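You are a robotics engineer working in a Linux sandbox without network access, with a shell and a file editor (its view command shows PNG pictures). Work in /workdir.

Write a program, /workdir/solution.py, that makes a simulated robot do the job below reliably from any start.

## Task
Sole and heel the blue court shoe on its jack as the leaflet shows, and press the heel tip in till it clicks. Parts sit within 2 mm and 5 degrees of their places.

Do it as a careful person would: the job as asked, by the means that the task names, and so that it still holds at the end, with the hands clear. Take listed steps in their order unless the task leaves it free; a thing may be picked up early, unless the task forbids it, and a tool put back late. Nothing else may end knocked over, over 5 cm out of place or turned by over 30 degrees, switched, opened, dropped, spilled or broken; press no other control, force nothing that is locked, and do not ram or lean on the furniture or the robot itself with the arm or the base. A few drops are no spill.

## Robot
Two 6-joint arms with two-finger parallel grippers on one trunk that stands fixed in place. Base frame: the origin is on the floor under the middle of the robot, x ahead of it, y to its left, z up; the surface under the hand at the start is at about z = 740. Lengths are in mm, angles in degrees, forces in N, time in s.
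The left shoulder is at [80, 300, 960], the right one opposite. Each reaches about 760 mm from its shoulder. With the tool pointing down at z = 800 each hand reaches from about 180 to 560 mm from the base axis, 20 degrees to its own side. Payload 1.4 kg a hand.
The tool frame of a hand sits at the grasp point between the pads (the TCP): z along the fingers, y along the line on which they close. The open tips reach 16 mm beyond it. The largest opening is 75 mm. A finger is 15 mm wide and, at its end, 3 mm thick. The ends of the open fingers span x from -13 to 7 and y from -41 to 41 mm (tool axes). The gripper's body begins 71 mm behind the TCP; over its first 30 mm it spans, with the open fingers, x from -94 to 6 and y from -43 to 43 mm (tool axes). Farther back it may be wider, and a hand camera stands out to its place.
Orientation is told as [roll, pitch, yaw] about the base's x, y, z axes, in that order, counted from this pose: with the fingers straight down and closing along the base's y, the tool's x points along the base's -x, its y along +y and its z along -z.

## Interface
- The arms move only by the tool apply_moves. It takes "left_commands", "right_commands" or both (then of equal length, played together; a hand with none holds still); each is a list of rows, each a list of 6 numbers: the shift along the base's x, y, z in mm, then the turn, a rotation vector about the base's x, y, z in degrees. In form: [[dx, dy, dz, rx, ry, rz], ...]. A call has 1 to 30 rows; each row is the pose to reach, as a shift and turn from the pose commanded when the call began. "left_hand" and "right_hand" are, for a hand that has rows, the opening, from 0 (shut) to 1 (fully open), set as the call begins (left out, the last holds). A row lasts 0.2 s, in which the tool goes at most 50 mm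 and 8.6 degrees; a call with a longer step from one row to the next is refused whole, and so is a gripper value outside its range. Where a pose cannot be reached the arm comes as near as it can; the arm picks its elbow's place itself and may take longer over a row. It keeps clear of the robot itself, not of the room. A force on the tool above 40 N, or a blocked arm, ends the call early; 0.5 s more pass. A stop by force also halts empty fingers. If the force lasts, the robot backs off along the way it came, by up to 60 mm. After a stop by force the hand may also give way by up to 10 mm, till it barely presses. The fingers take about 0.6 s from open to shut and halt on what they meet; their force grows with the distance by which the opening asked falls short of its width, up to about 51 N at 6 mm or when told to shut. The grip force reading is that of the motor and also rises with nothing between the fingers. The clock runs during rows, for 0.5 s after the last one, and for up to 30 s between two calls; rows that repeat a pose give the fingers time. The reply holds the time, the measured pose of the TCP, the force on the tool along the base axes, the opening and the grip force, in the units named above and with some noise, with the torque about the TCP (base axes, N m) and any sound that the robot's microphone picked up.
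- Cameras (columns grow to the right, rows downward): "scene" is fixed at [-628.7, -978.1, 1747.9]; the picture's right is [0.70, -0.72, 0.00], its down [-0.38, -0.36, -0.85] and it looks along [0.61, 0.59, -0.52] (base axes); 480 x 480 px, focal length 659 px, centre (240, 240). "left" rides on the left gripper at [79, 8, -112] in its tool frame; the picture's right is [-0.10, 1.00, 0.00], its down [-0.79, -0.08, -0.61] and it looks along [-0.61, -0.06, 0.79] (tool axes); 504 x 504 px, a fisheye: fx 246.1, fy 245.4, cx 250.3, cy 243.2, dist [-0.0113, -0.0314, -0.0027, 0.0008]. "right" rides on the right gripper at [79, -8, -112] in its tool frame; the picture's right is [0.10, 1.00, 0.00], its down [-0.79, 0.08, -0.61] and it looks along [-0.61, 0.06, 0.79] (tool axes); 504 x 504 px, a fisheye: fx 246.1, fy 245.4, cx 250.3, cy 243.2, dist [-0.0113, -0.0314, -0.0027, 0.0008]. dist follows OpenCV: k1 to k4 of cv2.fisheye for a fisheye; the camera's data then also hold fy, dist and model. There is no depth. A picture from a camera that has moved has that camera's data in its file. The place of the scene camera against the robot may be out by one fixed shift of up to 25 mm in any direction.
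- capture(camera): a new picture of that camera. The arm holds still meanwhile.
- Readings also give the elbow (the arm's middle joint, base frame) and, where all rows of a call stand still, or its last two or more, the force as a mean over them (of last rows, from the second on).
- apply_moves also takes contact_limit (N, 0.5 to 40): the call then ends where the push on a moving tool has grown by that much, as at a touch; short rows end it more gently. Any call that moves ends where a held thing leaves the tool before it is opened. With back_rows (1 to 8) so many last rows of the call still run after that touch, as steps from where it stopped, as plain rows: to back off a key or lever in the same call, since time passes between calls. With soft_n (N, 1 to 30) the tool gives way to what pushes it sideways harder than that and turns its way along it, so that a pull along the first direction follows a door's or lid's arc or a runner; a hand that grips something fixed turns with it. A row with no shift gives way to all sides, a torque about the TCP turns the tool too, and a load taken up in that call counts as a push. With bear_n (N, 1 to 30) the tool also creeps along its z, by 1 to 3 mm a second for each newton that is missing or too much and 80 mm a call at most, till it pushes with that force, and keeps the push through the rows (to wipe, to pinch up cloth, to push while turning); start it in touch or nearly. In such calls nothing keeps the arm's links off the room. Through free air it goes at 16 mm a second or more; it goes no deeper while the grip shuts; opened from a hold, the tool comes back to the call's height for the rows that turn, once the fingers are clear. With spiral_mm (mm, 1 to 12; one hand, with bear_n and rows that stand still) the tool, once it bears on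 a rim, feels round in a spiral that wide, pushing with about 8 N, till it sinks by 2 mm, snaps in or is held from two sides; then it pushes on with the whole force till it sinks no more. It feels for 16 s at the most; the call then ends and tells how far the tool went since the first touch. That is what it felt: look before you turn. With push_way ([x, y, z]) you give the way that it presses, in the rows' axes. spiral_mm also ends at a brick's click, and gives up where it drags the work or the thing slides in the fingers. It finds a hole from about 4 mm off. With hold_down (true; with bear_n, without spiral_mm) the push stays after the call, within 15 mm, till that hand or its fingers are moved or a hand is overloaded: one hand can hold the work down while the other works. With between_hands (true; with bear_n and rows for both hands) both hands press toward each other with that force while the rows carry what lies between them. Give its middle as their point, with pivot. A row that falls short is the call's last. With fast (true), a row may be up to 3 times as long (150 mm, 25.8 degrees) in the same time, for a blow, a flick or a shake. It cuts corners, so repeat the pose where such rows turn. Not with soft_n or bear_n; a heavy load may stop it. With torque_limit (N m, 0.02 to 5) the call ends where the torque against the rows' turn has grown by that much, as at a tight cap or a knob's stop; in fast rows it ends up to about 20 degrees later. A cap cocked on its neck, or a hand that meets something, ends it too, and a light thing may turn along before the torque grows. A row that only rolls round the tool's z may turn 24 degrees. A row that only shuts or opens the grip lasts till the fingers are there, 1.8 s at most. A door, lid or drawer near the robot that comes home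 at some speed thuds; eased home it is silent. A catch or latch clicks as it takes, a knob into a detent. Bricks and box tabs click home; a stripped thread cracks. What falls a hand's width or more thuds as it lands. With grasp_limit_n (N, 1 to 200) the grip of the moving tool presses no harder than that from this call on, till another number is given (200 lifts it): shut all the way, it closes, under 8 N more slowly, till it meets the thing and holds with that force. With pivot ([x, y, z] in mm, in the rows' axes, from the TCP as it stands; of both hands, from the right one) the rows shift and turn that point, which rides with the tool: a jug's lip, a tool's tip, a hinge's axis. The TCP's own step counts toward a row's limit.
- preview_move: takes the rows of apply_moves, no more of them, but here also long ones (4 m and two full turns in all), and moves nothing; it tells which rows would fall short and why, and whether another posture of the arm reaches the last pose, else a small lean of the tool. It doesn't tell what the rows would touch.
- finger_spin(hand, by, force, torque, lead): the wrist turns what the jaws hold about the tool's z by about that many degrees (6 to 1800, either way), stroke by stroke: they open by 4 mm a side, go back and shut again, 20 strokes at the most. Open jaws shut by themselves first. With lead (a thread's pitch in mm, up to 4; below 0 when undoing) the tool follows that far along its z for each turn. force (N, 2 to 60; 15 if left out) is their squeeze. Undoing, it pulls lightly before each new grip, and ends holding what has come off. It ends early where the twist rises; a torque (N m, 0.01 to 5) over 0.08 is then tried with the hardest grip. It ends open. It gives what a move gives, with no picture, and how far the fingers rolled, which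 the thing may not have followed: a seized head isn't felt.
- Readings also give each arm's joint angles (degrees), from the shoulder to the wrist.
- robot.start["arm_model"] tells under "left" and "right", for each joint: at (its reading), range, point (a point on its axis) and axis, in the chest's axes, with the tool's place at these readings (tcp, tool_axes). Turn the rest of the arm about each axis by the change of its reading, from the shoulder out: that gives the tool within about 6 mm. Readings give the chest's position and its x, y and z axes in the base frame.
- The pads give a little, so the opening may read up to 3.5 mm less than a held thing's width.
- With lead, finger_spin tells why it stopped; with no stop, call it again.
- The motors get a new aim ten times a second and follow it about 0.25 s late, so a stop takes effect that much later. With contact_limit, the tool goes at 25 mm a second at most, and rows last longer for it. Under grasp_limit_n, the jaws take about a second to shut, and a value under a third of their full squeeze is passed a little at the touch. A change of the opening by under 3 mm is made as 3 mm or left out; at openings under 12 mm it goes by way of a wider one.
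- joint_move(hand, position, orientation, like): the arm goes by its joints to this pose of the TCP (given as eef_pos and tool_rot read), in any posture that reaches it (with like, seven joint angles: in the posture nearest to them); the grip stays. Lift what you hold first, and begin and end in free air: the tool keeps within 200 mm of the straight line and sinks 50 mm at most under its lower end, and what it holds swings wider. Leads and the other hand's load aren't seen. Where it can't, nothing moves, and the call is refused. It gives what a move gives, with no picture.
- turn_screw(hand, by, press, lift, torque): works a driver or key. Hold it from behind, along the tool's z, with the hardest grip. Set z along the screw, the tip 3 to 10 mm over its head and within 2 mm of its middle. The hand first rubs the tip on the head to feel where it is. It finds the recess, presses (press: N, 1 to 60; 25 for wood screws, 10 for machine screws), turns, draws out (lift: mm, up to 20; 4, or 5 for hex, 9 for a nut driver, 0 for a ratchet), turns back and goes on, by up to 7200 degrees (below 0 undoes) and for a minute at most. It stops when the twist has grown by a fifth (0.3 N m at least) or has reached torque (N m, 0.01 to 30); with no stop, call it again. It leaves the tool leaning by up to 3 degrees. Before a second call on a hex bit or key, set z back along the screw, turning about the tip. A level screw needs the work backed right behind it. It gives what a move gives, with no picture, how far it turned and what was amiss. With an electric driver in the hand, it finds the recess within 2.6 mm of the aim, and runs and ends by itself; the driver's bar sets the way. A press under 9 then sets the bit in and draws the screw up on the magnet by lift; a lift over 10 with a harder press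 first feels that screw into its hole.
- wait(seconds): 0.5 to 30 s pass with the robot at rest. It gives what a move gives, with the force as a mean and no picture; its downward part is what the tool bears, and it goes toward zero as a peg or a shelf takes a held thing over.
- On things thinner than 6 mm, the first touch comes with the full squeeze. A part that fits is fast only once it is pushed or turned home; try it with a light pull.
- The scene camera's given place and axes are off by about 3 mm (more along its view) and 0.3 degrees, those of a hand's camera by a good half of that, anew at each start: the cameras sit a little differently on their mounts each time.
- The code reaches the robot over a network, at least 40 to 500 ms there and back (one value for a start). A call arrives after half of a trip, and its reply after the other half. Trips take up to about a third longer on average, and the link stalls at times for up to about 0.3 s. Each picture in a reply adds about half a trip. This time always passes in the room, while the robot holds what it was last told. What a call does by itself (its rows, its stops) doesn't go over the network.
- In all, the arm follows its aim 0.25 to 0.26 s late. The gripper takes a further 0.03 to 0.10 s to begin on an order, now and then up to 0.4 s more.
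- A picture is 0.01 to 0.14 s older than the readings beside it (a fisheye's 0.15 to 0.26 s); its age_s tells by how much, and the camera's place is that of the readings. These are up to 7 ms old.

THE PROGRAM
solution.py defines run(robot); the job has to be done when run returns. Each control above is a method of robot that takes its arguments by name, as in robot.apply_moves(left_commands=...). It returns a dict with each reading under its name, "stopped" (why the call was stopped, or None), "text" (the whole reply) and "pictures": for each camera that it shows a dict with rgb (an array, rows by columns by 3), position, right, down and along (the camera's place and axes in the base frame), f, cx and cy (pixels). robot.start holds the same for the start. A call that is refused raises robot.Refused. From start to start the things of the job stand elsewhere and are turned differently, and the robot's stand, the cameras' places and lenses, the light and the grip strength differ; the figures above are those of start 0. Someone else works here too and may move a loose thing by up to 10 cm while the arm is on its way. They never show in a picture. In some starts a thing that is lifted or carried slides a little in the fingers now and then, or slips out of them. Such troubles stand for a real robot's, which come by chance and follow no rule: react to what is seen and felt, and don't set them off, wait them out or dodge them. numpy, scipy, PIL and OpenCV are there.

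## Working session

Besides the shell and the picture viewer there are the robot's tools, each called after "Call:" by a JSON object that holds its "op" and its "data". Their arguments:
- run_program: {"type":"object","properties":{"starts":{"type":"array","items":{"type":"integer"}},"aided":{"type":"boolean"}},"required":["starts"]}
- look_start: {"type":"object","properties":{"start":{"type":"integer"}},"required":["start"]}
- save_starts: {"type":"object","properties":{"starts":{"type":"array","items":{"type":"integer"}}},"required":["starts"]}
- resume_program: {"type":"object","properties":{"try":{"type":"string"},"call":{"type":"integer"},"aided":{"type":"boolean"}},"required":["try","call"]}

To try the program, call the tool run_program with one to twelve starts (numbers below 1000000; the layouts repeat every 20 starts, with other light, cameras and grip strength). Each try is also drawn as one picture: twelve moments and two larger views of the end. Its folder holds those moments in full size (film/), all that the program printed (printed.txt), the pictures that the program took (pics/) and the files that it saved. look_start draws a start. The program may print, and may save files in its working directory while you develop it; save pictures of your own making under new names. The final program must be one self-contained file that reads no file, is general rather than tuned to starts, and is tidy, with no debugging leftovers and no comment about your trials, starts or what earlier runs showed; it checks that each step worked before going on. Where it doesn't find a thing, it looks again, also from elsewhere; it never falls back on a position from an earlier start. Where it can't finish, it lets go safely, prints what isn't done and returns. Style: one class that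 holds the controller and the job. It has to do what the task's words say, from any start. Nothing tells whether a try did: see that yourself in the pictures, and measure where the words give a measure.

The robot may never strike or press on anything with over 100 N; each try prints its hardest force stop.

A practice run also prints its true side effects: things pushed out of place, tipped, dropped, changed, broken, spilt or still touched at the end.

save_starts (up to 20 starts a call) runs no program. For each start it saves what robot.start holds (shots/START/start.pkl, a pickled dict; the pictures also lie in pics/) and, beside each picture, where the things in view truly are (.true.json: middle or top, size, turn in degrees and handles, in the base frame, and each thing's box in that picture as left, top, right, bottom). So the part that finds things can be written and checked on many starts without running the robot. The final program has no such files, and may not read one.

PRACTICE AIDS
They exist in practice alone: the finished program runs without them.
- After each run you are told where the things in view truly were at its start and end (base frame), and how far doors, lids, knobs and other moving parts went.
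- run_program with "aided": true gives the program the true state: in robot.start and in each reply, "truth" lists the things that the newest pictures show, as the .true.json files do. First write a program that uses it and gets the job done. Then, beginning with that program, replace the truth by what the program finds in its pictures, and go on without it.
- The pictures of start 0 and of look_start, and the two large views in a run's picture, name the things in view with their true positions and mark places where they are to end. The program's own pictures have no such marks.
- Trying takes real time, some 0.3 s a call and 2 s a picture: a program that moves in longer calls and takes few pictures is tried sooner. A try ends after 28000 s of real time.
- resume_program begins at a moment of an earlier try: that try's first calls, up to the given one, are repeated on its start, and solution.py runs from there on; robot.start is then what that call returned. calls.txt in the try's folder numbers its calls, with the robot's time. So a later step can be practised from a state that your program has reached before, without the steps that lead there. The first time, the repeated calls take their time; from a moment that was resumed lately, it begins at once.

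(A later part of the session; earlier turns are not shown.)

```bash
cd /workdir && cat src/a_geometry.py src/b_shapes.py src/d_space.py src/e_class.py
```

```text
from types import SimpleNamespace as Record

import cv2
import numpy as np
from scipy.spatial.transform import Rotation

DEG = np.pi / 180
X, Y, Z = np.eye(3)


# ---------------------------------------------------------------- rigid poses (4 x 4, also in stacks)

def unit(v):
    return v / (np.linalg.norm(v, axis=-1, keepdims=True) + 1e-12)


def skew(v):
    return np.cross(np.eye(3), np.asarray(v, float)[..., None, :])


def frame(position=(0, 0, 0), axes=np.eye(3)):
    position, axes = np.asarray(position, float), np.asarray(axes, float)
    T = np.zeros(np.broadcast_shapes(position.shape[:-1], axes.shape[:-2]) + (4, 4))
    T[..., :3, :3], T[..., :3, 3], T[..., 3, 3] = axes, position, 1
    return T


def turn(axis, degrees):
    a, K = np.asarray(degrees, float)[..., None, None] * DEG, skew(axis)
    return frame(axes=np.eye(3) + np.sin(a) * K + (1 - np.cos(a)) * K @ K)


def inverse(T):
    R = np.swapaxes(T[..., :3, :3], -1, -2)
    return frame(-(R @ T[..., :3, 3:])[..., 0], R)


def carry(T, points):
    points = np.asarray(points, float)
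    moved = np.atleast_2d(points) @ np.swapaxes(T[..., :3, :3], -1, -2) + T[..., None, :3, 3]
    return moved[..., 0, :] if points.ndim == 1 else moved


def screw(twist):
    """The pose that a twist (shift, then rotation vector) leads to."""
    K, a = skew(twist[3:]), np.linalg.norm(twist[3:]) + 1e-9
    b, c = .5 * np.sinc(a / 2 / np.pi) ** 2, 1 / 6 - a * a / 120
    return frame((np.eye(3) + b * K + c * K @ K) @ twist[:3], np.eye(3) + np.sinc(a / np.pi) * K + b * K @ K)


def adjoint(T):
    R = T[:3, :3]
    return np.block([[R, skew(T[:3, 3]) @ R], [np.zeros((3, 3)), R]])


def rotation_vector(T):
    return Rotation.from_matrix(T[..., :3, :3]).as_rotvec() / DEG


def heading(T):
    return np.arctan2(T[..., 1, 0] - T[..., 0, 1], T[..., 0, 0] + T[..., 1, 1]) / DEG


def spread(shift, degrees):
    return np.r_[np.broadcast_to(shift, 3), np.broadcast_to(degrees, 3) * DEG]


# ---------------------------------------------------------------- the arms

SIDE = {'left': 1, 'right': -1}
OTHER = {'left': 'right', 'right': 'left'}
DOWN = turn(Y, 180)
LINKS = np.array([20, 264, 252.24, 74])
ELBOW_BEND = 13.76 * DEG
FLANGE = np.array([44, 0, 166.3])
JOINT_LOW = np.array([-100, -60, 30, -85, -82, -114]) * DEG
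JOINT_HIGH = np.array([100, 112, 165, 86, 82, 114]) * DEG


def arm_chain(hand, q):
    """Tool pose, a point on each joint's axis and the axes, for joint angles q."""
    q1, q2, q3, q4, q5, q6 = np.moveaxis(q, -1, 0)
    swing = turn(Z, q1 / DEG)
    out, across = swing[..., :3, 0], swing[..., :3, 1]
    points = [np.array([60, 300 * SIDE[hand], 960]) + 0 * out]
    for length, a in zip(LINKS, (np.pi / 2 + 0 * q1, q2, q2 + q3 - ELBOW_BEND, q2 + q3 + q4)):
        points.append(points[-1] + length * (np.sin(a)[..., None] * out + np.cos(a)[..., None] * Z))
    wrist = swing @ turn(Y, (q2 + q3 + q4) / DEG - 180)
    T = wrist @ turn(X, -q5 / DEG) @ turn(Z, -q6 / DEG) @ DOWN
    T[..., :3, 3] = points[-1] + T[..., :3, :3] @ FLANGE
    axes = [Z + 0 * out, across, across, across, -wrist[..., :3, 0], T[..., :3, 2]]
    return T, np.stack(points + points[-1:], -2), np.stack(axes, -2)


def arm_joints(hand, T):
    """Joint angles for tool poses; a pose out of reach gets a straight elbow."""
    w = T[..., :3, 3] - T[..., :3, :3] @ FLANGE - [60, 300 * SIDE[hand], 960]
    q1 = np.arctan2(w[..., 1], w[..., 0])
    M = turn(Z, -q1 / DEG) @ T @ DOWN
    pitch = np.arctan2(M[..., 0, 2], M[..., 2, 2]) + np.pi
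    r = np.hypot(w[..., 0], w[..., 1]) - LINKS[0] - LINKS[3] * np.sin(pitch)
    z = w[..., 2] - LINKS[3] * np.cos(pitch)
    a, b = LINKS[1:3]
    bend = np.arccos(np.clip((r * r + z * z - a * a - b * b) / (2 * a * b), -1, 1))
    q2 = np.arctan2(r, z) - np.arctan2(b * np.sin(bend), a + b * np.cos(bend))
    q3 = bend + ELBOW_BEND
    q5, q6 = np.arcsin(np.clip(M[..., 1, 2], -1, 1)), np.arctan2(-M[..., 1, 0], M[..., 1, 1])
    return np.stack([q1, q2, q3, pitch - q2 - q3, q5, q6], -1)


def joint_room(q):
    return np.minimum(q - JOINT_LOW, JOINT_HIGH - q).min(-1) / DEG


def joint_twists(points, axes):
    return np.c_[np.cross(points, axes), axes].T


def gravity_torques(T, points, axes):
    masses = ((points[1:3].mean(0), 1.4, 1), (points[2:4].mean(0), 1, 2), (points[4], .5, 3),
              (carry(T, [-44, 0, -110]), 1, 5))
    return sum((np.cross(c - points, -9.81e-3 * m * Z) * axes).sum(1) * (np.arange(6) <= k) for c, m, k in masses)


def read_joints(hand, reply):
    """Joint angles that agree best with both the joint and the position readings."""
    s = -SIDE[hand]
    q = (np.delete(reply[hand + '_joint angles'], 2) - [0, 0, 0, 0, 90, 0]) * [s, 1, 1, 1, s, s] * DEG
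    T, points, axes = arm_chain(hand, q)
    J = np.cross(axes, T[:3, 3] - points).T
    return q + J.T @ np.linalg.solve(J @ J.T + 5000 * np.eye(3), reply[hand + '_eef_pos'] - T[:3, 3])


ARCH = (-126.7, -31.7, 39.5)


def arch(x):
    return np.interp(x, ARCH[:2], [ARCH[2], 0.])


# ---------------------------------------------------------------- room taken up by the things and the hands

TABLE = 740
SEAT_HEIGHT = 843
BOXES = {  # x, y and z ranges in each thing's frame; for BENT things z counts from the arch
    'shoe': [(-214, -95, -43, 46, -150, 2.5), (-95, 28, -33, 31, -120, 2.5), (-7, 7, -5, 5, 0, 42), (-185, -93, -6, 6, 0, 11)],
    'shank': [(-118, 13, -13, 12, 0, 2.5)],
    'cork': [(-198, -128, -27, 31, 39.5, 42)],
    'sole': [(-211, -95, -40, 43, 2.5, 6.5), (-95, 27, -32, 29, 2.5, 6.5)],
    'tread': [(-203, -130, -28, 32, 46, 49.5)],
    'heel': [(-30, 26, -28, 28, 6.5, 14), (-26, 22, -23, 23, 14, 24), (-22, 18, -19, 19, 24, 38.3)],
    'plate': [(-18, 17, -17.5, 17.5, 38.3, 41.3)],
    'tip': [(-18, 17, -17.5, 17.5, 41.8, 49.6), (-2, 2, -2, 2, 30, 42)],
    'holder': [(-12, 12, -12, 12, 20, 41.8)],
    'board': [(-120, 120, -78, 78, -20, 0)],
    'rest': [(-120, 120, -70, 70, -20, 0)],
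    'leaflet': [(0, 150, -700, 700, -50, 315), (-25, 150, 270, 700, -50, 315), (-25, 150, -700, -270, -50, 315)],
    'bench': [(-900, 900, -900, 900, -99, 0), (-400, 400, 340, 900, 0, 45), (-400, 400, -900, -430, 0, 35)],
    'anything': [(-220, 220, -380, 380, -200, 0)]}
BENT = ('shoe', 'shank', 'sole')
FINGER = np.array([[-58, 7.2, -67.9, 3.2, 25.7, 20, 4.2], [-11.4, 6, -29.6, .7, 7.6, 7, .8], [15.3, 6.2, -5.4, 0, 2.7, 2.6, -.1]])
CAMERA = {hand: frame([79, 7.65 * s, -112.3], np.array([[-.0975 * s, .9952, 0], [-.7872, -.0771 * s, -.6118],
                                                        [-.6089, -.0597 * s, .791]]).T) for hand, s in SIDE.items()}


def box_distance(name, T, points):
    p = carry(inverse(T), points.reshape(-1, 3))
    if name in BENT:
        p[:, 2] -= arch(p[:, 0])
    nearest = np.full(len(p), np.inf)
    for box in np.reshape(BOXES[name], (-1, 3, 2)):
        d = np.maximum(box[:, 0] - p, p - box[:, 1])
        nearest = np.minimum(nearest, np.linalg.norm(np.maximum(d, 0), axis=1) + np.minimum(d.max(1), 0))
    return nearest.reshape(points.shape[:-1])


def finger_rings(opening, side):
    z, near, far, *y = FINGER.T
    rings = np.stack([np.c_[x, side * (w + opening / 2), z] for x, w in zip((near, near, far, far), y)], 1)
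    return rings if side > 0 else rings[:, ::-1]


def finger_balls(opening):
    """Centres and radii of small balls along the edges of both fingers."""
    rings = np.concatenate([finger_rings(opening, side)[:, [k for k in range(4)]] for side in (1, -1)], 1)
    edge = np.concatenate([np.linspace(rings[0], rings[1], 3)[:-1], np.linspace(rings[1], rings[2], 3)]).reshape(-1, 3)
    return np.c_[edge, np.zeros(len(edge))]


def hand_balls(hand):
    body = [(x, y, -80, 23) for x in (-72, -44, -16) for y in (-42, 0, 42)]
    return np.array(body + [(-44, 0, -125, 36), (86, 8.5 * SIDE[hand], -121.5, 18), (20, 0, -121, 9), (50, 0, -121, 9)], float)


def arm_balls(hand, q, riding):
    """Balls (centres, radii) that fill the arm at joint angles q, with those that ride on the tool."""
    T, points, _ = arm_chain(hand, q)
    forearm = [points[..., 2, :] + t * (points[..., 3, :] - points[..., 2, :]) for t in (0, .3, .55, .8, 1)]
    centres = np.concatenate([carry(T, riding[:, :3]), np.stack(forearm + [points[..., 4, :]], -2)], -2)
    return centres, np.r_[riding[:, 3], 55, 50, 45, 45, 45, 42]


class Trouble(Exception):
    """A step that could not be done."""


class Cobbler:
    def __init__(self, robot):
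        self.robot, self.reply = robot, robot.start
        self.random = np.random.default_rng(0)
        self.q = {hand: read_joints(hand, robot.start) for hand in SIDE}
        self.aim = dict(self.q)
        self.opening = dict.fromkeys(SIDE, 75.)
        self.fixtures = {'bench': frame([450, 0, TABLE]), 'anything': frame([430, 0, 900]),
                         'leaflet': frame([490, 0, TABLE]) @ turn(Y, 31)}
        self.things = {}

    def obstacles(self):
        return {**self.fixtures, **self.things}

    def true_joints(self, hand, q=None):
        return self.q[hand] if q is None else q

    def riding(self, hand):
        return np.r_[finger_balls(self.opening[hand]), hand_balls(hand)]

    def clearance(self, hand, q, riding=None, skip=(), alone=False):
        """The least distance between the arm and anything else, for each row of true joint angles."""
        centres, radii = arm_balls(hand, q, self.riding(hand) if riding is None else riding)
        d = centres[..., 0] - 130
        for name, T in self.obstacles().items():
            if name not in skip:
                d = np.minimum(d, box_distance(name, T, centres))
        if not alone:
            d = np.minimum(d, self.distance_to_arm(OTHER[hand], centres) - 12)
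        return (d - radii).min(-1)

    def distance_to_arm(self, hand, points):
        centres, radii = arm_balls(hand, self.true_joints(hand), self.riding(hand))
        squares = (points ** 2).sum(-1)[..., None] - 2 * points @ centres.T + (centres ** 2).sum(-1)
        return (np.sqrt(np.maximum(squares, 0)) - radii).min(-1)

    def route(self, hand, start, goal, margin):
        """Corners of a path in true joint angles that keeps clear of everything."""
        margin = min(margin, self.clearance(hand, np.array([start, goal])).min() - 2)
        if self.clearance(hand, np.linspace(start, goal, 30)).min() > margin:
            return [goal]
        for scatter in (.15, .25, .4, .5):
            via = (start + (goal - start) * self.random.uniform(0, 1, (500, 1))
                   + self.random.normal(size=(500, 6)) * scatter * [.5, 1, 1, 1, 1, 1] - [0, scatter, 0, 0, 0, 0])
            via = via[joint_room(via) > 3]
            via = via[self.clearance(hand, via) > margin + 5]
            for corner in via[np.argsort(np.linalg.norm(via - start, axis=1) + np.linalg.norm(via - goal, axis=1))][:150]:
                if self.clearance(hand, np.r_[np.linspace(start, corner, 20), np.linspace(corner, goal, 20)]).min() > margin:
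                    return [corner, goal]
        raise Trouble('no free way for the %s hand' % hand)

    def send(self, hand, aims, opening=None, **options):
        """Command the arm through these joint angles."""
        corners, aims = [self.aim[hand]] + list(aims), []
        for a, b in zip(corners, corners[1:]):
            T = arm_chain(hand, np.linspace(a, b, 9))[0]
            steps = max(np.linalg.norm(np.diff(T[:, :3, 3], axis=0), axis=1).max() / 42,
                        np.linalg.norm(rotation_vector(T[1:] @ inverse(T[:-1])), axis=1).max() / 7.5)
            aims += list(np.linspace(a, b, int(8 * steps) + 2)[1:])
        if opening is not None:
            options[hand + '_hand'] = opening / 75
        for i in range(0, len(aims), 30):
            T0, T = arm_chain(hand, self.aim[hand])[0], arm_chain(hand, np.array(aims[i:i + 30]))[0]
            options[hand + '_commands'] = np.c_[T[:, :3, 3] - T0[:3, 3], rotation_vector(T @ inverse(T0))].tolist()
            self.aim[hand] = aims[i:i + 30][-1]
            self.note(self.robot.apply_moves(**options))

    def note(self, reply):
        self.reply = reply
        for hand in SIDE:
            self.q[hand] = read_joints(hand, reply)
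            self.opening[hand] = reply[hand + '_opening']

    def travel(self, hand, goal, margin=20):
        corners = self.route(hand, self.true_joints(hand), goal, margin)
        self.send(hand, corners + [goal])

    def viewpoint(self, hand, target, way, distance, margin=25, skip=()):
        """True joint angles from which the hand's camera sees the target along about this way."""
        n, draw = 12000, self.random.uniform
        T = turn(Z, draw(-110, 110, n)) @ turn(Y, draw(-75, 25, n)) @ turn(X, draw(-35, 35, n)) @ DOWN
        up, aside, far = draw(-.05, .55, n), draw(-.35, .35, n), distance * draw(.8, 1.7, n)
        ray = (T[:, :3, :3] @ unit(np.c_[-np.tan(up), aside, np.ones(n)])[..., None])[..., 0]
        eye = target - ray * far[:, None]
        T[:, :3, 3] = eye - carry(T, CAMERA[hand][:3, 3])
        q = arm_joints(hand, T)
        cost = ((np.arccos(np.clip(ray @ unit(np.asarray(way, float)), -1, 1)) / (14 * DEG)) ** 2 + (5 * np.log(far / distance)) ** 2
                + ((up - .22) / .3) ** 2 + (aside / .3) ** 2 + np.abs(q - self.q[hand]).sum(1) * .5)
        best = np.argsort(np.where(joint_room(q) > 4, cost, np.inf))[:min(900, (joint_room(q) > 4).sum())]
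        for batch in np.array_split(best, 6):
            sight = target - ray[batch, None] * np.linspace(35, far[batch] - 20, 8).T[..., None]
            free = self.distance_to_arm(OTHER[hand], sight) > 8
            for name, pose in self.obstacles().items():
                if name != 'anything' and name not in skip:
                    free &= box_distance(name, pose, sight) > 2
            good = batch[free.all(1) & (self.clearance(hand, q[batch]) > margin)]
            if len(good):
                return q[good[0]]
        return None

    def park(self, hand):
        self.travel(hand, arm_joints(hand, frame([330, 300 * SIDE[hand], 980]) @ turn(Y, -15) @ DOWN))
```

```bash
cd /workdir && cat core.py shapes.py offfit.py cam.py harness.py solution.py ds17.py; cat /tmp/f1.py
```

```text
import numpy as np, cv2
from types import SimpleNamespace as Record

def unit(v): return v/(np.linalg.norm(v,axis=-1,keepdims=True)+1e-12)

def arch(x,A):
    return np.interp(x,A[:2],[A[2],0.])

def bent(outline,z,A=None):
    """3-D ring from an outline; on the arch it gets corners at both bends."""
    o=np.asarray(outline,float)
    if A is None: return np.c_[o,np.full(len(o),float(z))]
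    out=[]
    for a,b in zip(o,np.roll(o,-1,0)):
        out.append(a)
        out+=[a+(b-a)*(k-a[0])/(b[0]-a[0]) for k in sorted(A[:2],reverse=bool(a[0]>b[0])) if (a[0]-k)*(b[0]-k)<0]
    out=np.array(out)
    return np.c_[out,z+arch(out[:,0],A)]

def circle(x,y,r,n=12):
    a=np.arange(n)*2*np.pi/n
    return np.c_[x+r*np.cos(a),y+r*np.sin(a)]

def rect(a,b): return np.array([[a,b],[-a,b],[-a,-b],[a,-b]],float)

def dee(front,start,back,half,half0=None,e=1.):
    a=np.radians(np.arange(-90,91,15)); half0=half if half0 is None else half0
    return np.r_[[[front,-half0]],np.c_[start+(back-start)*np.abs(np.cos(a))**e,half*np.sign(a)*np.abs(np.sin(a))**e],[[front,half0]]]

def loft(rings,hole=False,weights=None,solid=True,A=None):
    """Edges (ends, both face normals, crease weight, silhouette weight) and triangles of a body through counter-clockwise rings, bottom first."""
    rings=np.array(rings); nxt=np.roll(rings,-1,1)
    side=unit(np.cross(nxt[:-1]+nxt[1:]-rings[:-1]-rings[1:],rings[1:]+nxt[1:]-rings[:-1]-nxt[:-1]))*(-1 if hole else 1)
    mid=(rings[0,:,0]+nxt[0,:,0])/2
    slope=0*mid if A is None else arch(mid+.01,A)*50-arch(mid-.01,A)*50
    up=unit(np.c_[-slope,0*mid,1+0*mid])
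    faces=np.r_[[-up],side,[up]]
    E=[];w=[1.]*len(rings) if weights is None else weights
    for k in range(len(rings)): E.append(np.c_[rings[k],nxt[k],faces[k],faces[k+1],np.full(len(up),w[k])])
    for k in range(len(rings)-1):
        if not hole: E.append(np.c_[rings[k],rings[k+1],np.roll(side[k],1,0),side[k],np.full(len(up),min(w[k],w[k+1]) if weights is None else max(w[k],w[k+1]))])
    T=[np.zeros((0,3,3))]
    if solid:
        for k in range(len(rings)-1): T+=[np.stack([rings[k],nxt[k],nxt[k+1]],1),np.stack([rings[k],nxt[k+1],rings[k+1]],1)]
        if not hole:
            for k in (0,-1):
                c=rings[k,:,1].mean(); a,b=rings[k].copy(),nxt[k].copy(); a[:,1]=b[:,1]=c
                T+=[np.stack([rings[k],nxt[k],b],1),np.stack([rings[k],b,a],1)]
    return np.vstack(E),np.vstack(T)

def painted(ring,weight=1.,closed=True):
    ring=np.asarray(ring,float); up=np.tile([0,0,1.],(len(ring),1))
    E=np.c_[ring,np.roll(ring,-1,0),up,up,np.full(len(ring),-weight)]
    return E if closed else E[:-1],np.zeros((0,3,3))

def mesh(pieces,step=1.7):
    E=np.vstack([p[0] for p in pieces]); T=np.vstack([p[1] for p in pieces])
    E=E[E[:,12]!=0]
    length=np.linalg.norm(E[:,3:6]-E[:,:3],axis=1); n=np.maximum(1,np.round(length/step+.0137)).astype(int)
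    i=np.repeat(np.arange(len(E)),n); t=(np.arange(len(i))-(np.cumsum(n)-n)[i]+.5)/n[i]; E=E[i]
    T=T[np.linalg.norm(np.cross(T[:,1]-T[:,0],T[:,2]-T[:,0]),axis=1)>.05]
    return Record(P=E[:,:3]+(E[:,3:6]-E[:,:3])*t[:,None],T=unit(E[:,3:6]-E[:,:3]),N1=E[:,6:9],N2=E[:,9:12],
                  sharp=((E[:,6:9]*E[:,9:12]).sum(1)<.8)|(E[:,12]<0),w=np.abs(E[:,12]),len=(length/n)[i],tris=T,paint=E[:,12]<0)

def hidden(X,tris,slack=1.2):
    """Which points (camera frame) lie behind one of the triangles."""
    if not len(tris) or not len(X): return np.zeros(len(X),bool)
    a,b,c=tris.astype(np.float32).transpose(1,0,2); X=X.astype(np.float32)
    vol=(np.cross(a,b)*c).sum(1); s=np.sign(vol)[:,None]
    u,v,w=(X@(np.cross(p,q)*s).T for p,q in ((a,b),(b,c),(c,a)))
    near=(1-slack/np.linalg.norm(X,axis=1))[:,None]
    return ((u>0)&(v>0)&(w>0)&((u+v+w)*near>np.abs(vol))).any(1)

def gradients(rgb,sigma=.7):
    im=rgb.astype(np.float32)@np.array([[.35,.5,.15],[.7,-.6,-.1],[-.25,-.45,.7]],np.float32).T
    im=cv2.GaussianBlur(im,(0,0),sigma)
    return im,cv2.Scharr(im,-1,1,0,scale=1/32),cv2.Scharr(im,-1,0,1,scale=1/32)

def sample(im,u):
    u=u.astype(np.float32)
    return cv2.remap(im,u[...,0],u[...,1],cv2.INTER_LINEAR,borderMode=cv2.BORDER_REPLICATE)

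def edge_profile(G,u,n,reach):
    """Strength of edges across the normals n, at half-pixel steps."""
    s=np.arange(-reach,reach+.01,.5); t=n[:,::-1]*[1,-1]
    p=u[:,None]+s[None,:,None]*n[:,None]
    gx,gy=(sum(sample(g,p+k*t[:,None]) for k in (-.8,.8))/2 for g in G[1:])
    across=np.linalg.norm(gx*n[:,0,None,None]+gy*n[:,1,None,None],axis=2)
    along=np.linalg.norm(gx*t[:,0,None,None]+gy*t[:,1,None,None],axis=2)
    return s,across,along

def match_edges(G,u,n,sigma,limits=None,floor=2.):
    s,m,along=edge_profile(G,u,n,np.ceil(2.5*sigma+1))
    l,c,r=m[:,:-2],m[:,1:-1],m[:,2:]
    pos=s[1:-1]+.25*(l-r)/np.minimum(l-2*c+r,-1e-6)
    q=np.clip(c-.8*along[:,1:-1],0,None)*((c>=l)&(c>r)); q=q*q/(q*q+floor**2)*np.sqrt(c/(m.max(1,keepdims=True)+1e-6))
    if limits is not None: q=q*(pos>limits[0][:,None])*(pos<limits[1][:,None])
    k=(q*np.exp(-.5*(np.clip(pos,-50,50)/sigma)**2)).argmax(1); i=np.arange(len(u))
    return np.where(q[i,k]>0,pos[i,k],0),q[i,k]

def neighbours(u,n):
    """Distance to the next parallel model edge on either side."""
    d=u[None]-u[:,None]; a=(d*n[:,None]).sum(2); b=d[...,0]*n[:,None,1]-d[...,1]*n[:,None,0]
    near=(np.abs(b)<2)&(np.abs(n@n.T)>.85)&(np.abs(a)>.35+.3*np.abs(b))
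    return np.where(near&(a<0),a,-99).max(1),np.where(near&(a>0),a,99).min(1)
from core import *
def plate(outline,z0,z1,holes,A=None):
    P=[loft([bent(outline,z0,A),bent(outline,z1,A)],A=A)]
    for h in holes: P.append(loft([bent(h,z0,A),bent(h,z1,A)],hole=True,weights=[.3,1.],A=A))
    return P
def build(name,p):
    A=p['arch']; pins=p['pins']; ring=lambda i:circle(*pins[i],p['hole'][0]); slot=rect(*p['slot'])
    if name=='shoe':
        P=[painted(bent(p['insole'],0,A)),loft([bent(p['rim'],-25,A),bent(p['rim'],p['rimz'][0],A)],weights=[0,1],A=A)]
        P[1]=(P[1][0][:2*len(bent(p['rim'],0,A))],np.zeros((0,3,3)))
        P.append((P[0][0][:0],loft([bent(p['rim'],-25,A),bent(p['rim'],0,A)],A=A)[1]))
        r=p['pinr'][0]
        for (x,y),top in zip(pins,p['pintop']):
            P.append(loft([bent(circle(x,y,a),z) for a,z in ((r,arch(x,A)),(r,top-p['pinr'][2]),(p['pinr'][1],top))],weights=[.5,1,1]))
        a,b,a2,b2,z1,z2,rb=p['post']
        P.append(loft([bent(rect(a,b),0),bent(rect(a,b),z1),bent(rect(a2,b2),z2)],weights=[.3,1,1]))
        P.append(painted(bent(circle(0,0,rb),z2),1.5))
        return mesh(P)
    if name=='shank': return mesh(plate(p['shank'],0,p['t_shank'][0],[ring(2),slot],A))
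    if name=='cork': return mesh(plate(p['cork'],A[2],A[2]+p['t_cork'][0],[ring(0),ring(1)]))
    if name=='sole': return mesh(plate(p['sole'],2,2+p['t_sole'][0],[ring(0),ring(1),ring(2),slot],A))
    if name=='tread': return mesh(plate(p['tread'],A[2]+6,A[2]+6+p['t_tread'][0],[ring(0),ring(1)]))
    if name=='heel':
        h=p['t_heel'][0]
        R=[bent(dee(*d),6+h*k/4) for k,d in enumerate(p['heel'])]
        return mesh([loft(R),loft([bent(slot,6+h-4),bent(slot,6+h)],hole=True,weights=[0,1.5])])
    if name=='plate': return mesh(plate(dee(*p['plate']),38,38+p['t_plate'][0],[slot]))
    if name=='tip':
        t,l,r=p['t_tip']
        return mesh([loft([bent(dee(*p['tip'][0]),41),bent(dee(*p['tip'][1]),41+t)]),loft([bent(circle(0,0,r),41-l),bent(circle(0,0,r),41)],weights=[1,.3])])
from shapes import *
from kin import *
from cam import hand_mask
from mont import mont
HM=cv2.erode(hand_mask(),np.ones((9,9),np.uint8))
def skew(v):
    z=0*v[:,0]; return np.stack([np.stack([z,-v[:,2],v[:,1]],1),np.stack([v[:,2],z,-v[:,0]],1),np.stack([-v[:,1],v[:,0],z],1)],1)
def visible(c,m,pose,others,spacing=2.2):
    t,R=pose; Rc=c.R.T@R; tc=c.R.T@(t-c.t); X=m.P@Rc.T+tc; v=unit(m.P-(-Rc.T@tc))
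    f1,f2=-(m.N1*v).sum(1),-(m.N2*v).sum(1); sil=(f1>0)!=(f2>0)
    i=np.where((sil|(m.sharp&(f1>0)&(f2>0)))&(X[:,2]>20))[0]; u=c.projc(X[i])
    ok=(u>2).all(1)&(u<501).all(1); i,u=i[ok],u[ok]; ok=HM[u[:,1].astype(int),u[:,0].astype(int)]>0; i,u=i[ok],u[ok]
    ok=~hidden(X[i],np.vstack([m.tris@Rc.T+tc]+others)); i,u=i[ok],u[ok]
    d=(c.projc(X[i]+.01*m.T[i]@Rc.T)-u)/.01; l=np.linalg.norm(d,axis=1); n=unit(d)[:,::-1]*[1,-1]
    out=(c.projc(X[i]+.01*(m.N1[i]+m.N2[i])@Rc.T)-u); n=n*np.where(m.paint[i],1,np.sign((out*n).sum(1)+1e-12))[:,None]
    w=m.w[i]*np.minimum(1,l*m.len[i]/spacing)*np.where(sil[i]|m.paint[i],1,.5)
    return i,u,n,w,sil[i]
def draw(c,M,pose,T,size,n=360):
    im,to=c.zoom(np.array(T,float),size,n); im=np.ascontiguousarray((255*(im/255.)**.6).astype(np.uint8))
    for k in pose:
        i=visible(c,M[k],pose[k],[])[0]
        for x,y in to(M[k].P[i]@pose[k][1].T+pose[k][0]):
            if 0<=x<n-1 and 0<=y<n-1: im[int(y+.5),int(x+.5)]=[255,0,0]
    return im
OUT=('insole','rim','sole','shank','cork','tread')
USES={'shoe':['arch','pins','insole','rim','rimz','pinr','pintop','post'],'shank':['arch','pins','hole','slot','shank','t_shank'],'cork':['pins','hole','cork','t_cork'],'sole':['arch','pins','hole','slot','sole','t_sole'],
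 'tread':['pins','hole','tread','t_tread'],'heel':['slot','heel','t_heel'],'plate':['slot','plate','t_plate'],'tip':['tip','t_tip']}
def fit(p,sets,sigmas,free=True,dmax=270):
    """sets: list of (cams, poses)"""
    for sg in sigmas:
        idx={};N=0;basis={}
        for k,v in p.items():
            if k in OUT:
                nr=unit(unit(np.roll(v,-1,0)-v)+unit(v-np.roll(v,1,0)))[:,::-1]*[1,-1]; basis[k]=[np.eye(len(v))[j][:,None]*nr for j in range(len(v))]
            else: basis[k]=[e.reshape(v.shape) for e in np.eye(v.size)]
            idx[k]=N+np.arange(len(basis[k])); N+=len(basis[k])
        NS=N; names={k for _,pose in sets for k in pose}; M={k:build(k,p) for k in names}; dP={}
        for k in names:
            dP[k]=np.array([(build(k,{**p,a:p[a]+1e-6*b}).P-M[k].P)/1e-6 for a in USES[k] for b in basis[a]]) if free else np.zeros((sum(len(idx[a]) for a in USES[k]),)+M[k].P.shape)
        N+=sum(6*len(C)+6*len(pose) for C,pose in sets); H=np.zeros((N,N)); g=np.zeros(N); o=NS; stat={k:[] for k in names}; upd=[]
        for C,pose in sets:
            oo={k:o+6*j for j,k in enumerate(pose)}; o+=6*len(pose); cen={k:pose[k][0]+pose[k][1]@M[k].P.mean(0) for k in pose}
            for k in pose: H[oo[k]+np.arange(6),oo[k]+np.arange(6)]+=[.05]*3+[100]*3; upd.append((pose,k,oo[k],cen[k]))
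            for c in C:
                if not hasattr(c,'G'): c.G=gradients(c.rgb); c.tp,c.Rp=c.t.copy(),c.R.copy()
                pw=np.r_[[1/.7**2]*3,[1/.0025**2]*3]*getattr(c,'pw',1); a=o+np.arange(6); H[a,a]+=pw; g[a]-=pw*np.r_[c.t-c.tp,logR(c.R@c.Rp.T)]; upd.append((c,None,o,None))
                tr={k:(M[k].tris@pose[k][1].T+pose[k][0]-c.t)@c.R for k in pose}
                for k in pose:
                    if np.linalg.norm(cen[k]-c.t)>dmax: continue
                    i,u,n,w,sil=visible(c,M[k],pose[k],[tr[j] for j in pose if j!=k and j in('shoe','heel','sole')])
                    if len(i)<10: continue
                    lo,hi=neighbours(u,n); gap=np.minimum(-lo,hi)
                    s,q=match_edges(c.G,u,n,sg,(lo/2,hi/2) if sg<1.6 else None)
                    w=w*q/(1+(s/(sg*.7))**2)**2*np.clip((gap-.5)/2.5,.1,1)/.8**2; stat[k].append(np.c_[s,q,w])
                    D=M[k].P[i]@pose[k][1].T+pose[k][0]-c.t; Xc=D@c.R
                    J=np.stack([((c.projc(Xc+1e-3*e)-u)*n).sum(1)/1e-3 for e in np.eye(3)],1)@c.R.T
                    JJ=np.c_[-J,-np.cross(D,J),J,np.cross(D+c.t-cen[k],J),np.einsum('pnj,nj->np',dP[k][:,i],J@pose[k][1])]
                    cols=np.r_[a,oo[k]+np.arange(6),np.concatenate([idx[b] for b in USES[k]])]
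                    H[np.ix_(cols,cols)]+=JJ.T@(JJ*w[:,None]); g[cols]+=JJ.T@(w*s)
                o+=6
        for k in p:
            wv=np.full(p[k].shape if k not in OUT else len(p[k]),1. if k in OUT else .5)
            if k in('heel','plate','tip'): wv[...,5]=200
            if k=='pins': wv[0,1]=1e6
            H[idx[k],idx[k]]+=wv.ravel()
        # the toe pins lie on a line along x
        a=idx['pins'][[1,3]]; H[np.ix_(a,a)]+=1e6*np.array([[1,-1],[-1,1]]); g[a]-=1e6*np.array([1,-1])*(p['pins'][0,1]-p['pins'][1,1]); H[a[0],a[0]]-=1e6
        d=np.linalg.solve(H,g)
        for k in p: p[k]=p[k]+sum(b*x for b,x in zip(basis[k],d[idx[k]]))
        for ob,k,j,cen in upd:
            R=rod(d[j+3:j+6])
            if k is None: ob.t=ob.t+d[j:j+3]; ob.R=R@ob.R
            else: ob[k]=(R@(ob[k][0]-cen)+cen+d[j:j+3],R@ob[k][1])
        print(sg,' '.join('%s %.2f/%.2f'%(k,np.median(np.abs(np.vstack(v)[:,0][np.vstack(v)[:,1]>.3])),np.mean((np.vstack(v)[:,1]>.3)&(np.abs(np.vstack(v)[:,0])<1))) for k,v in stat.items() if v),flush=True)
    return p
import numpy as np, cv2, pickle
from kin import *
class Cam:
    def __init__(s,p):
        s.p=p; s.rgb=p['rgb']; s.t=np.array(p['position'],float)
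        U,_,V=np.linalg.svd(np.array([p['right'],p['down'],p['along']]).T); s.R=U@V
        s.f=np.array([p['f'],p.get('fy',p['f'])]); s.c=np.array([p['cx'],p['cy']]); s.k=p.get('dist')
        s.t0,s.R0=s.t.copy(),s.R.copy()
    def projc(s,X):
        if s.k is None: return X[...,:2]/X[...,2:]*s.f+s.c
        r=np.hypot(X[...,0],X[...,1])+1e-12; th=np.arctan2(r,X[...,2]); t2=th*th; k=s.k
        d=th*(1+t2*(k[0]+t2*(k[1]+t2*(k[2]+t2*k[3]))))
        d=np.where(th>1.35,th,d)
        return X[...,:2]*(d/r)[...,None]*s.f+s.c
    def proj(s,X): return s.projc((np.asarray(X,float)-s.t)@s.R)
    def rayc(s,u):
        m=(np.asarray(u,float)-s.c)/s.f
        if s.k is None:
            v=np.concatenate([m,np.ones(m.shape[:-1]+(1,))],-1); return v/np.linalg.norm(v,axis=-1,keepdims=True)
        d=np.linalg.norm(m,axis=-1)+1e-12; th=d.copy(); k=s.k
        for i in range(12):
            t2=th*th; th=np.minimum(1.4,d/(1+t2*(k[0]+t2*(k[1]+t2*(k[2]+t2*k[3])))))
        return np.concatenate([m*(np.sin(th)/d)[...,None],np.cos(th)[...,None]],-1)
    def ray(s,u): return s.rayc(u)@s.R.T
    def ortho(s,o,ex,ey,w,h,interp=cv2.INTER_CUBIC):
        g=np.array(o,float)+np.arange(w)[None,:,None]*np.array(ex,float)+np.arange(h)[:,None,None]*np.array(ey,float)
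        u=s.proj(g).astype(np.float32)
        return cv2.remap(s.rgb,u[...,0],u[...,1],interp)
    def zoom(s,T,size,n=300):
        v=np.array(T,float)-s.t; v/=np.linalg.norm(v); ex=np.cross(v,[0,0,1.]); 
        ex=ex/np.linalg.norm(ex); ey=np.cross(v,ex)
        k=size/n; o=T-ex*k*n/2-ey*k*n/2
        def to(X):
            d=np.asarray(X,float)-s.t; d=s.t+d*(np.linalg.norm(T-s.t)/(d@v))[...,None]-o
            return np.stack([d@ex,d@ey],-1)/k
        return s.ortho(o,ex*k,ey*k,n,n),to
def load(run):
    L=pickle.load(open(f'runs/{run}/log.pkl','rb')); C=[]; last=L[0][2]
    for i,l in enumerate(L):
        if 'left_eef_pos' in l[2]: last=l[2]
        if l[0]=='capture':
            for h,p in l[2]['pictures'].items():
                c=Cam(p); c.h=h; c.read=last; c.i=i; c.truth=l[2].get('truth'); c.cmd=l[3] if len(l)>3 else None; C.append(c)
    return L,C
def hand_mask():
    m=np.zeros((504,504),np.uint8); cv2.circle(m,(250,243),243,255,-1)
    cv2.fillPoly(m,[np.array([[196,195],[170,205],[80,310],[100,400],[160,504],[345,504],[380,400],[405,310],[322,205],[298,195],[298,305],[196,305]])],0)
    return m
"""dev only: logging proxy, fake robot, log loading"""
import os; os.environ['OMP_NUM_THREADS']='1'; os.environ['OPENBLAS_NUM_THREADS']='1'
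import pickle,sys,time,glob,numpy as np,cv2
np.set_printoptions(suppress=True,precision=2,linewidth=200)
def pack(o):
    if 'pictures' not in o or not o['pictures']: return o
    return {**o,'pictures':{k:{**p,'rgb':cv2.imencode('.png',p['rgb'],[cv2.IMWRITE_PNG_COMPRESSION,1])[1]} for k,p in o['pictures'].items()}}
def unpack(o):
    if 'pictures' not in o or not o['pictures']: return o
    return {**o,'pictures':{k:{**p,'rgb':cv2.imdecode(p['rgb'],1)} for k,p in o['pictures'].items()}}
class Logged:
    def __init__(s,r):
        s.r=r; s.start=r.start; s.Refused=r.Refused; s.f=open('log.pk','wb'); s.n=0; s.tag=''; s.put('start',{},r.start)
    def put(s,n,k,o): pickle.dump((n,k,pack(o),s.tag),s.f); s.f.flush()
    def __getattr__(s,n):
        def f(**k):
            o=getattr(s.r,n)(**k); s.n+=1; s.put(n,k,o); return o
        return f
def load(run):
    f=open(glob.glob(f'/workdir/runs/{run}/log.pk')[0],'rb'); L=[]
    while True:
        try: n,k,o,t=pickle.load(f)
        except EOFError: return L
        L.append((n,k,unpack(o),t))
class Fake:
    """ideal kinematic robot that checks rows"""
    class Refused(Exception): pass
    def __init__(s,n):
        import cobbler as c; s.c=c; s.start=pickle.load(open(f'/workdir/shots/{n}/start.pkl','rb')); s.o=dict(s.start); s.clock=0
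        s.T={h:c.arm_chain(h,c.read_joints(h,s.start))[0] for h in c.SIDE}
        import json; s.truth=[t for k in ('scene','left','right') for t in json.load(open(f'/workdir/shots/{n}/pics/000_{k}.true.json'))['things']]; s.start['truth']=s.truth
    def apply_moves(s,**k):
        c=s.c; s.o=dict(s.o,pictures={})
        for h in c.SIDE:
            if h+'_commands' not in k: continue
            r=np.array(k[h+'_commands']); assert 1<=len(r)<=30; s.clock+=.2*len(r)+.7
            T=c.frame(s.T[h][:3,3]+r[:,:3],c.Rotation.from_rotvec(r[:,3:],degrees=True).as_matrix()@s.T[h][:3,:3]); A=np.r_[[s.T[h]],T]
            assert np.linalg.norm(np.diff(A[:,:3,3],axis=0),axis=1).max()<50 and np.linalg.norm(c.rotation_vector(A[1:]@c.inverse(A[:-1])),axis=1).max()<8.6
            s.T[h]=T[-1]; q=c.arm_joints(h,T); assert c.joint_room(q).min()>-2,q/c.DEG; g=-c.SIDE[h]
            s.o[h+'_eef_pos']=T[-1,:3,3]; s.o[h+'_joint angles']=np.insert(q[-1]/c.DEG*[g,1,1,1,g,g]+[0,0,0,0,90,0],2,0)
            if h+'_hand' in k: s.o[h+'_opening']=75*k[h+'_hand']
        s.o['clock']=s.clock; return s.o
    def wait(s,seconds): s.clock+=seconds; return s.o
    def capture(s,camera): s.clock+=1; return {'pictures':{camera:s.start['pictures'][camera]},'truth':s.truth}
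import sys; sys.path.insert(0,'/workdir')
from harness import *
from cobbler import *
def run(robot):
    r=Logged(robot); c=Cobbler(r); truth={}
    def learn(o):
        for t in o.get('truth',[]): truth[t['name']]=t
    learn(r.start)
    def look(h,T,way,d,tag,m=32):
        q=c.viewpoint(h,np.array(T,float),way,d,m,('board','rest'))
        if q is None: print('no view',tag); return
        c.travel(h,q,30); r.tag=tag; learn(r.capture(camera=h))
    look('left',[450,50,850],[.45,-.3,-1],300,'over'); c.park('left'); look('right',[450,0,850],[.45,.3,-1],300,'over')
    s=truth['white strap']['centre']; S=np.array([round((s[0]-10-25)/50)*50+25,s[1]+326,SEAT_HEIGHT]) if 'unsoled court shoe' not in truth else np.r_[truth['unsoled court shoe']['centre'][:2],SEAT_HEIGHT]
    del c.fixtures['anything']; c.things['shoe']=frame(S+[90.7,0,0]); c.fixtures['bench']=frame([S[0],S[1],TABLE]); c.fixtures['leaflet']=frame([S[0]+122,S[1],TABLE])@turn(Y,31)
    c.fixtures['rest']=frame([S[0],S[1]+190,805]); c.fixtures['board']=frame([S[0],S[1]-170,782])
    look('right',S+[0,0,20],[.3,1,-1],220,'shoe'); look('right',S+[30,0,20],[.8,.2,-1],190,'shoe')
    look('right',S+[0,-190,-90],[.3,0,-1],260,'board'); look('right',S+[-50,-230,-90],[.4,-.4,-1],200,'board'); look('right',S+[60,-220,-90],[.4,.3,-1],200,'board')
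    t=truth['heel tip']['centre']
    for w in ([1,0,-1],[0,1,-1],[0,-1,-1],[.2,0,-1]): look('right',t,w,140,'tip',24)
    if os.getcwd()[-2:] in ('t0','12','17'):
        h='right'; T0=frame([440,-160,940])@turn(Y,-25)@DOWN; q0=arm_joints(h,T0); c.travel(h,q0)
        rng=np.random.default_rng(0); B=np.array([.5,2.6,1.6,1,1.2,1.2])*DEG; C=np.array([.3,1.3,.8,.6,.6,.6])*DEG
        for mode in ('direct','step','ramp','dither','fastdither','vertical'):
            for i in range(12):
                T=frame(rng.uniform(-2,2,3))@T0; q=arm_joints(h,T); r.tag=(mode,q,T)
                c.send(h,{'direct':[q],'step':[q-B,q-B,q,q],'ramp':[q-B*k for k in (1,1,.7,.45,.25,.1,0)],
                   'dither':[q+C*k for k in (-1.3,-1.3,1.1,1.1,-.95,-.95,.8,.8,-.65,-.65,.5,.5,0)],
                   'fastdither':[q+C*k for k in (-1.3,1.3,-1.2,1.2,-1.1,1.1,-1,.9,-.8,.7,-.5,0)],
                   'vertical':[arm_joints(h,frame([0,0,z])@T) for z in (14,14,10,6,3,0)]}[mode])
    r.tag=''; c.park('right')
    look('left',S+[0,0,20],[.3,-1,-1],220,'shoe'); look('left',S+[30,0,20],[.8,-.2,-1],190,'shoe')
    look('left',S+[0,170,-60],[.3,0,-1],240,'rest'); look('left',S+[20,170,-60],[.4,-.7,-1],190,'rest')
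import os; os.environ['OMP_NUM_THREADS']='1'; os.environ['OPENBLAS_NUM_THREADS']='1'
from cam import *
from mont import mont
np.set_printoptions(suppress=True,precision=2,linewidth=200)
run='004_start17'
L,C=load(run); S=pickle.load(open(f'runs/{run}/sfm.pkl','rb')); x=pickle.load(open(f'runs/{run}/kfit.pkl','rb'))
G=rod(np.radians(x[3:6])); o=np.array([450,0,850.])
W=lambda X:((X-o)@G.T)*(1+x[6]/100)+o+x[:3]
for i,c in enumerate(C):
    c.ok=S['cnt'][i]>20; c.t=W(S['ts'][i]); c.R=G@S['Rs'][i]
B=pickle.load(open(f"runs/{run}/ba2.pkl","rb"))
for i,c in enumerate(C): c.t=B["ts"][i]; c.R=B["Rs"][i]; c.ok=True
HM=hand_mask()
def vis(c,T,dmax=260):
    u=c.proj(np.array(T,float)); 
    return c.ok and 0<u[0]<503 and 0<u[1]<503 and HM[int(u[1]),int(u[0])]>0 and np.hypot(*(u-250))<225 and np.linalg.norm(c.t-T)<dmax
def grid(im,o,k,step=10,sx=1,sy=1):
    im=np.ascontiguousarray(im); h,w=im.shape[:2]
    for v in range(-1000,1000,step):
        x=int(round((v-o[0])/k*sx)); y=int(round((v-o[1])/k*sy))
        if 0<=x<w: im[:8,x]=[255,255,0]; cv2.putText(im,str(v),(x-10,20),0,.33,(255,255,0),1)
        if 0<=y<h: im[y,:8]=[255,255,0]; cv2.putText(im,str(v),(10,y+3),0,.33,(255,255,0),1)
        for u in range(-1000,1000,step):
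            y=int(round((u-o[1])/k*sy))
            if 0<=x<w and 0<=y<h: im[y,x]=[255,0,0]
    return im
def avg(G,nrm=[0,0,1.],dmax=260,mincos=.6,mode='median',sel=None):
    ims=[];ws=[]
    for i,c in enumerate(C):
        if not c.ok or (sel is not None and i not in sel): continue
        u=c.proj(G).astype(np.float32); d=c.t-G; r=np.linalg.norm(d,axis=-1)
        w=(cv2.remap(cv2.erode(HM,np.ones((15,15),np.uint8)),u[...,0],u[...,1],cv2.INTER_NEAREST)>0)&(r<dmax)&(np.abs(d@np.array(nrm))/r>mincos)
        if w.mean()<.02: continue
        im=cv2.remap(c.rgb,u[...,0],u[...,1],cv2.INTER_CUBIC).astype(np.float32); im[~w]=np.nan; ims.append(im)
    import warnings; warnings.simplefilter('ignore')
    return np.nan_to_num(np.nanmedian(ims,0) if mode=='median' else np.nanmean(ims,0))
def gam(im,g=.6): return (255*np.clip(im/255.,0,1)**g).astype(np.uint8)
def plane(o,ex,ey,w,h): return np.array(o,float)+np.arange(w)[None,:,None]*np.array(ex,float)+np.arange(h)[:,None,None]*np.array(ey,float)
def blob(T,rad=2.2,f=lambda im:-im.sum(-1),dmax=230,mincos=.5,it=4):
    T=np.array(T,float)
    for k in range(it):
        A=[];O=[]
        for c in C:
            if not vis(c,T,dmax): continue
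            d=c.t-T; r=np.linalg.norm(d)
            if d[2]/r<mincos: continue
            sz=rad*(5 if k==0 else 3.5); im,to=c.zoom(T,sz,41); g=f(im.astype(float)); g=cv2.GaussianBlur(g,(0,0),1.5)
            yy,xx=np.mgrid[:41,:41]; g=g-np.median(g[np.hypot(xx-20,yy-20)>15]); w=np.clip(g-.5*g.max(),0,None)*(np.hypot(xx-20,yy-20)<19)
            if w.sum()==0: continue
            u=np.array([(w*xx).sum(),(w*yy).sum()])/w.sum()-20.5
            v=-d/r; ex=np.cross(v,[0,0,1.]); ex/=np.linalg.norm(ex); ey=np.cross(v,ex)
            P=T+(ex*u[0]+ey*u[1])*sz/41; A.append(np.eye(3)-np.outer(v,v)); O.append(P)
        A=np.array(A);O=np.array(O);w=np.ones(len(A))
        for j in range(15):
            T=np.linalg.solve((A*w[:,None,None]).sum(0),np.einsum('n,nij,nj->i',w,A,O)); e=np.linalg.norm(np.einsum('nij,nj->ni',A,O-T),axis=1); w=1/(1+(e/.4)**2)
    return T,len(A),np.median(e)
def retarget(G,o,t):
    for c in C: c.t=G@(c.t-o)+o+t; c.R=G@c.R
retarget(rod(np.radians([0.,-.9,-.9])),np.array([349.,-89.5,758.8]),np.array([6.8,-7,.7]))
import sys; sys.path.insert(0,'/workdir')
from ds17 import *
from offfit import *
p,pose=pickle.load(open('model0.pkl','rb'))
fit(p,[(C,pose)],[3,3,2,2,1.5],False)
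fit(p,[(C,pose)],[2,1.5,1.5,1.2,1,1,1,1,1,1])
pickle.dump((p,pose,[(c.t,c.R) for c in C]),open('model1.pkl','wb'))
for k in p:
    if k not in OUT: print(k,p[k].round(2).tolist())
for k in pose: print(k,pose[k][0],np.degrees(logR(pose[k][1])))
M={k:build(k,p) for k in pose}
V=[(1,[515,21,865],70),(5,[515,21,875],60),(12,[350,21,888],70),(8,[425,21,875],250),(26,[499,-186,765],80),(29,[499,-186,765],80),(40,[532,-268,748],60),(37,[532,-268,748],60),(33,[424,-186,760],60),(67,[460,230,780],150),(62,[410,157,785],260),(22,[487,-98,760],100)]
mont([draw(C[i],M,pose,T,s) for i,T,s in V],'v/a.png',4)
```

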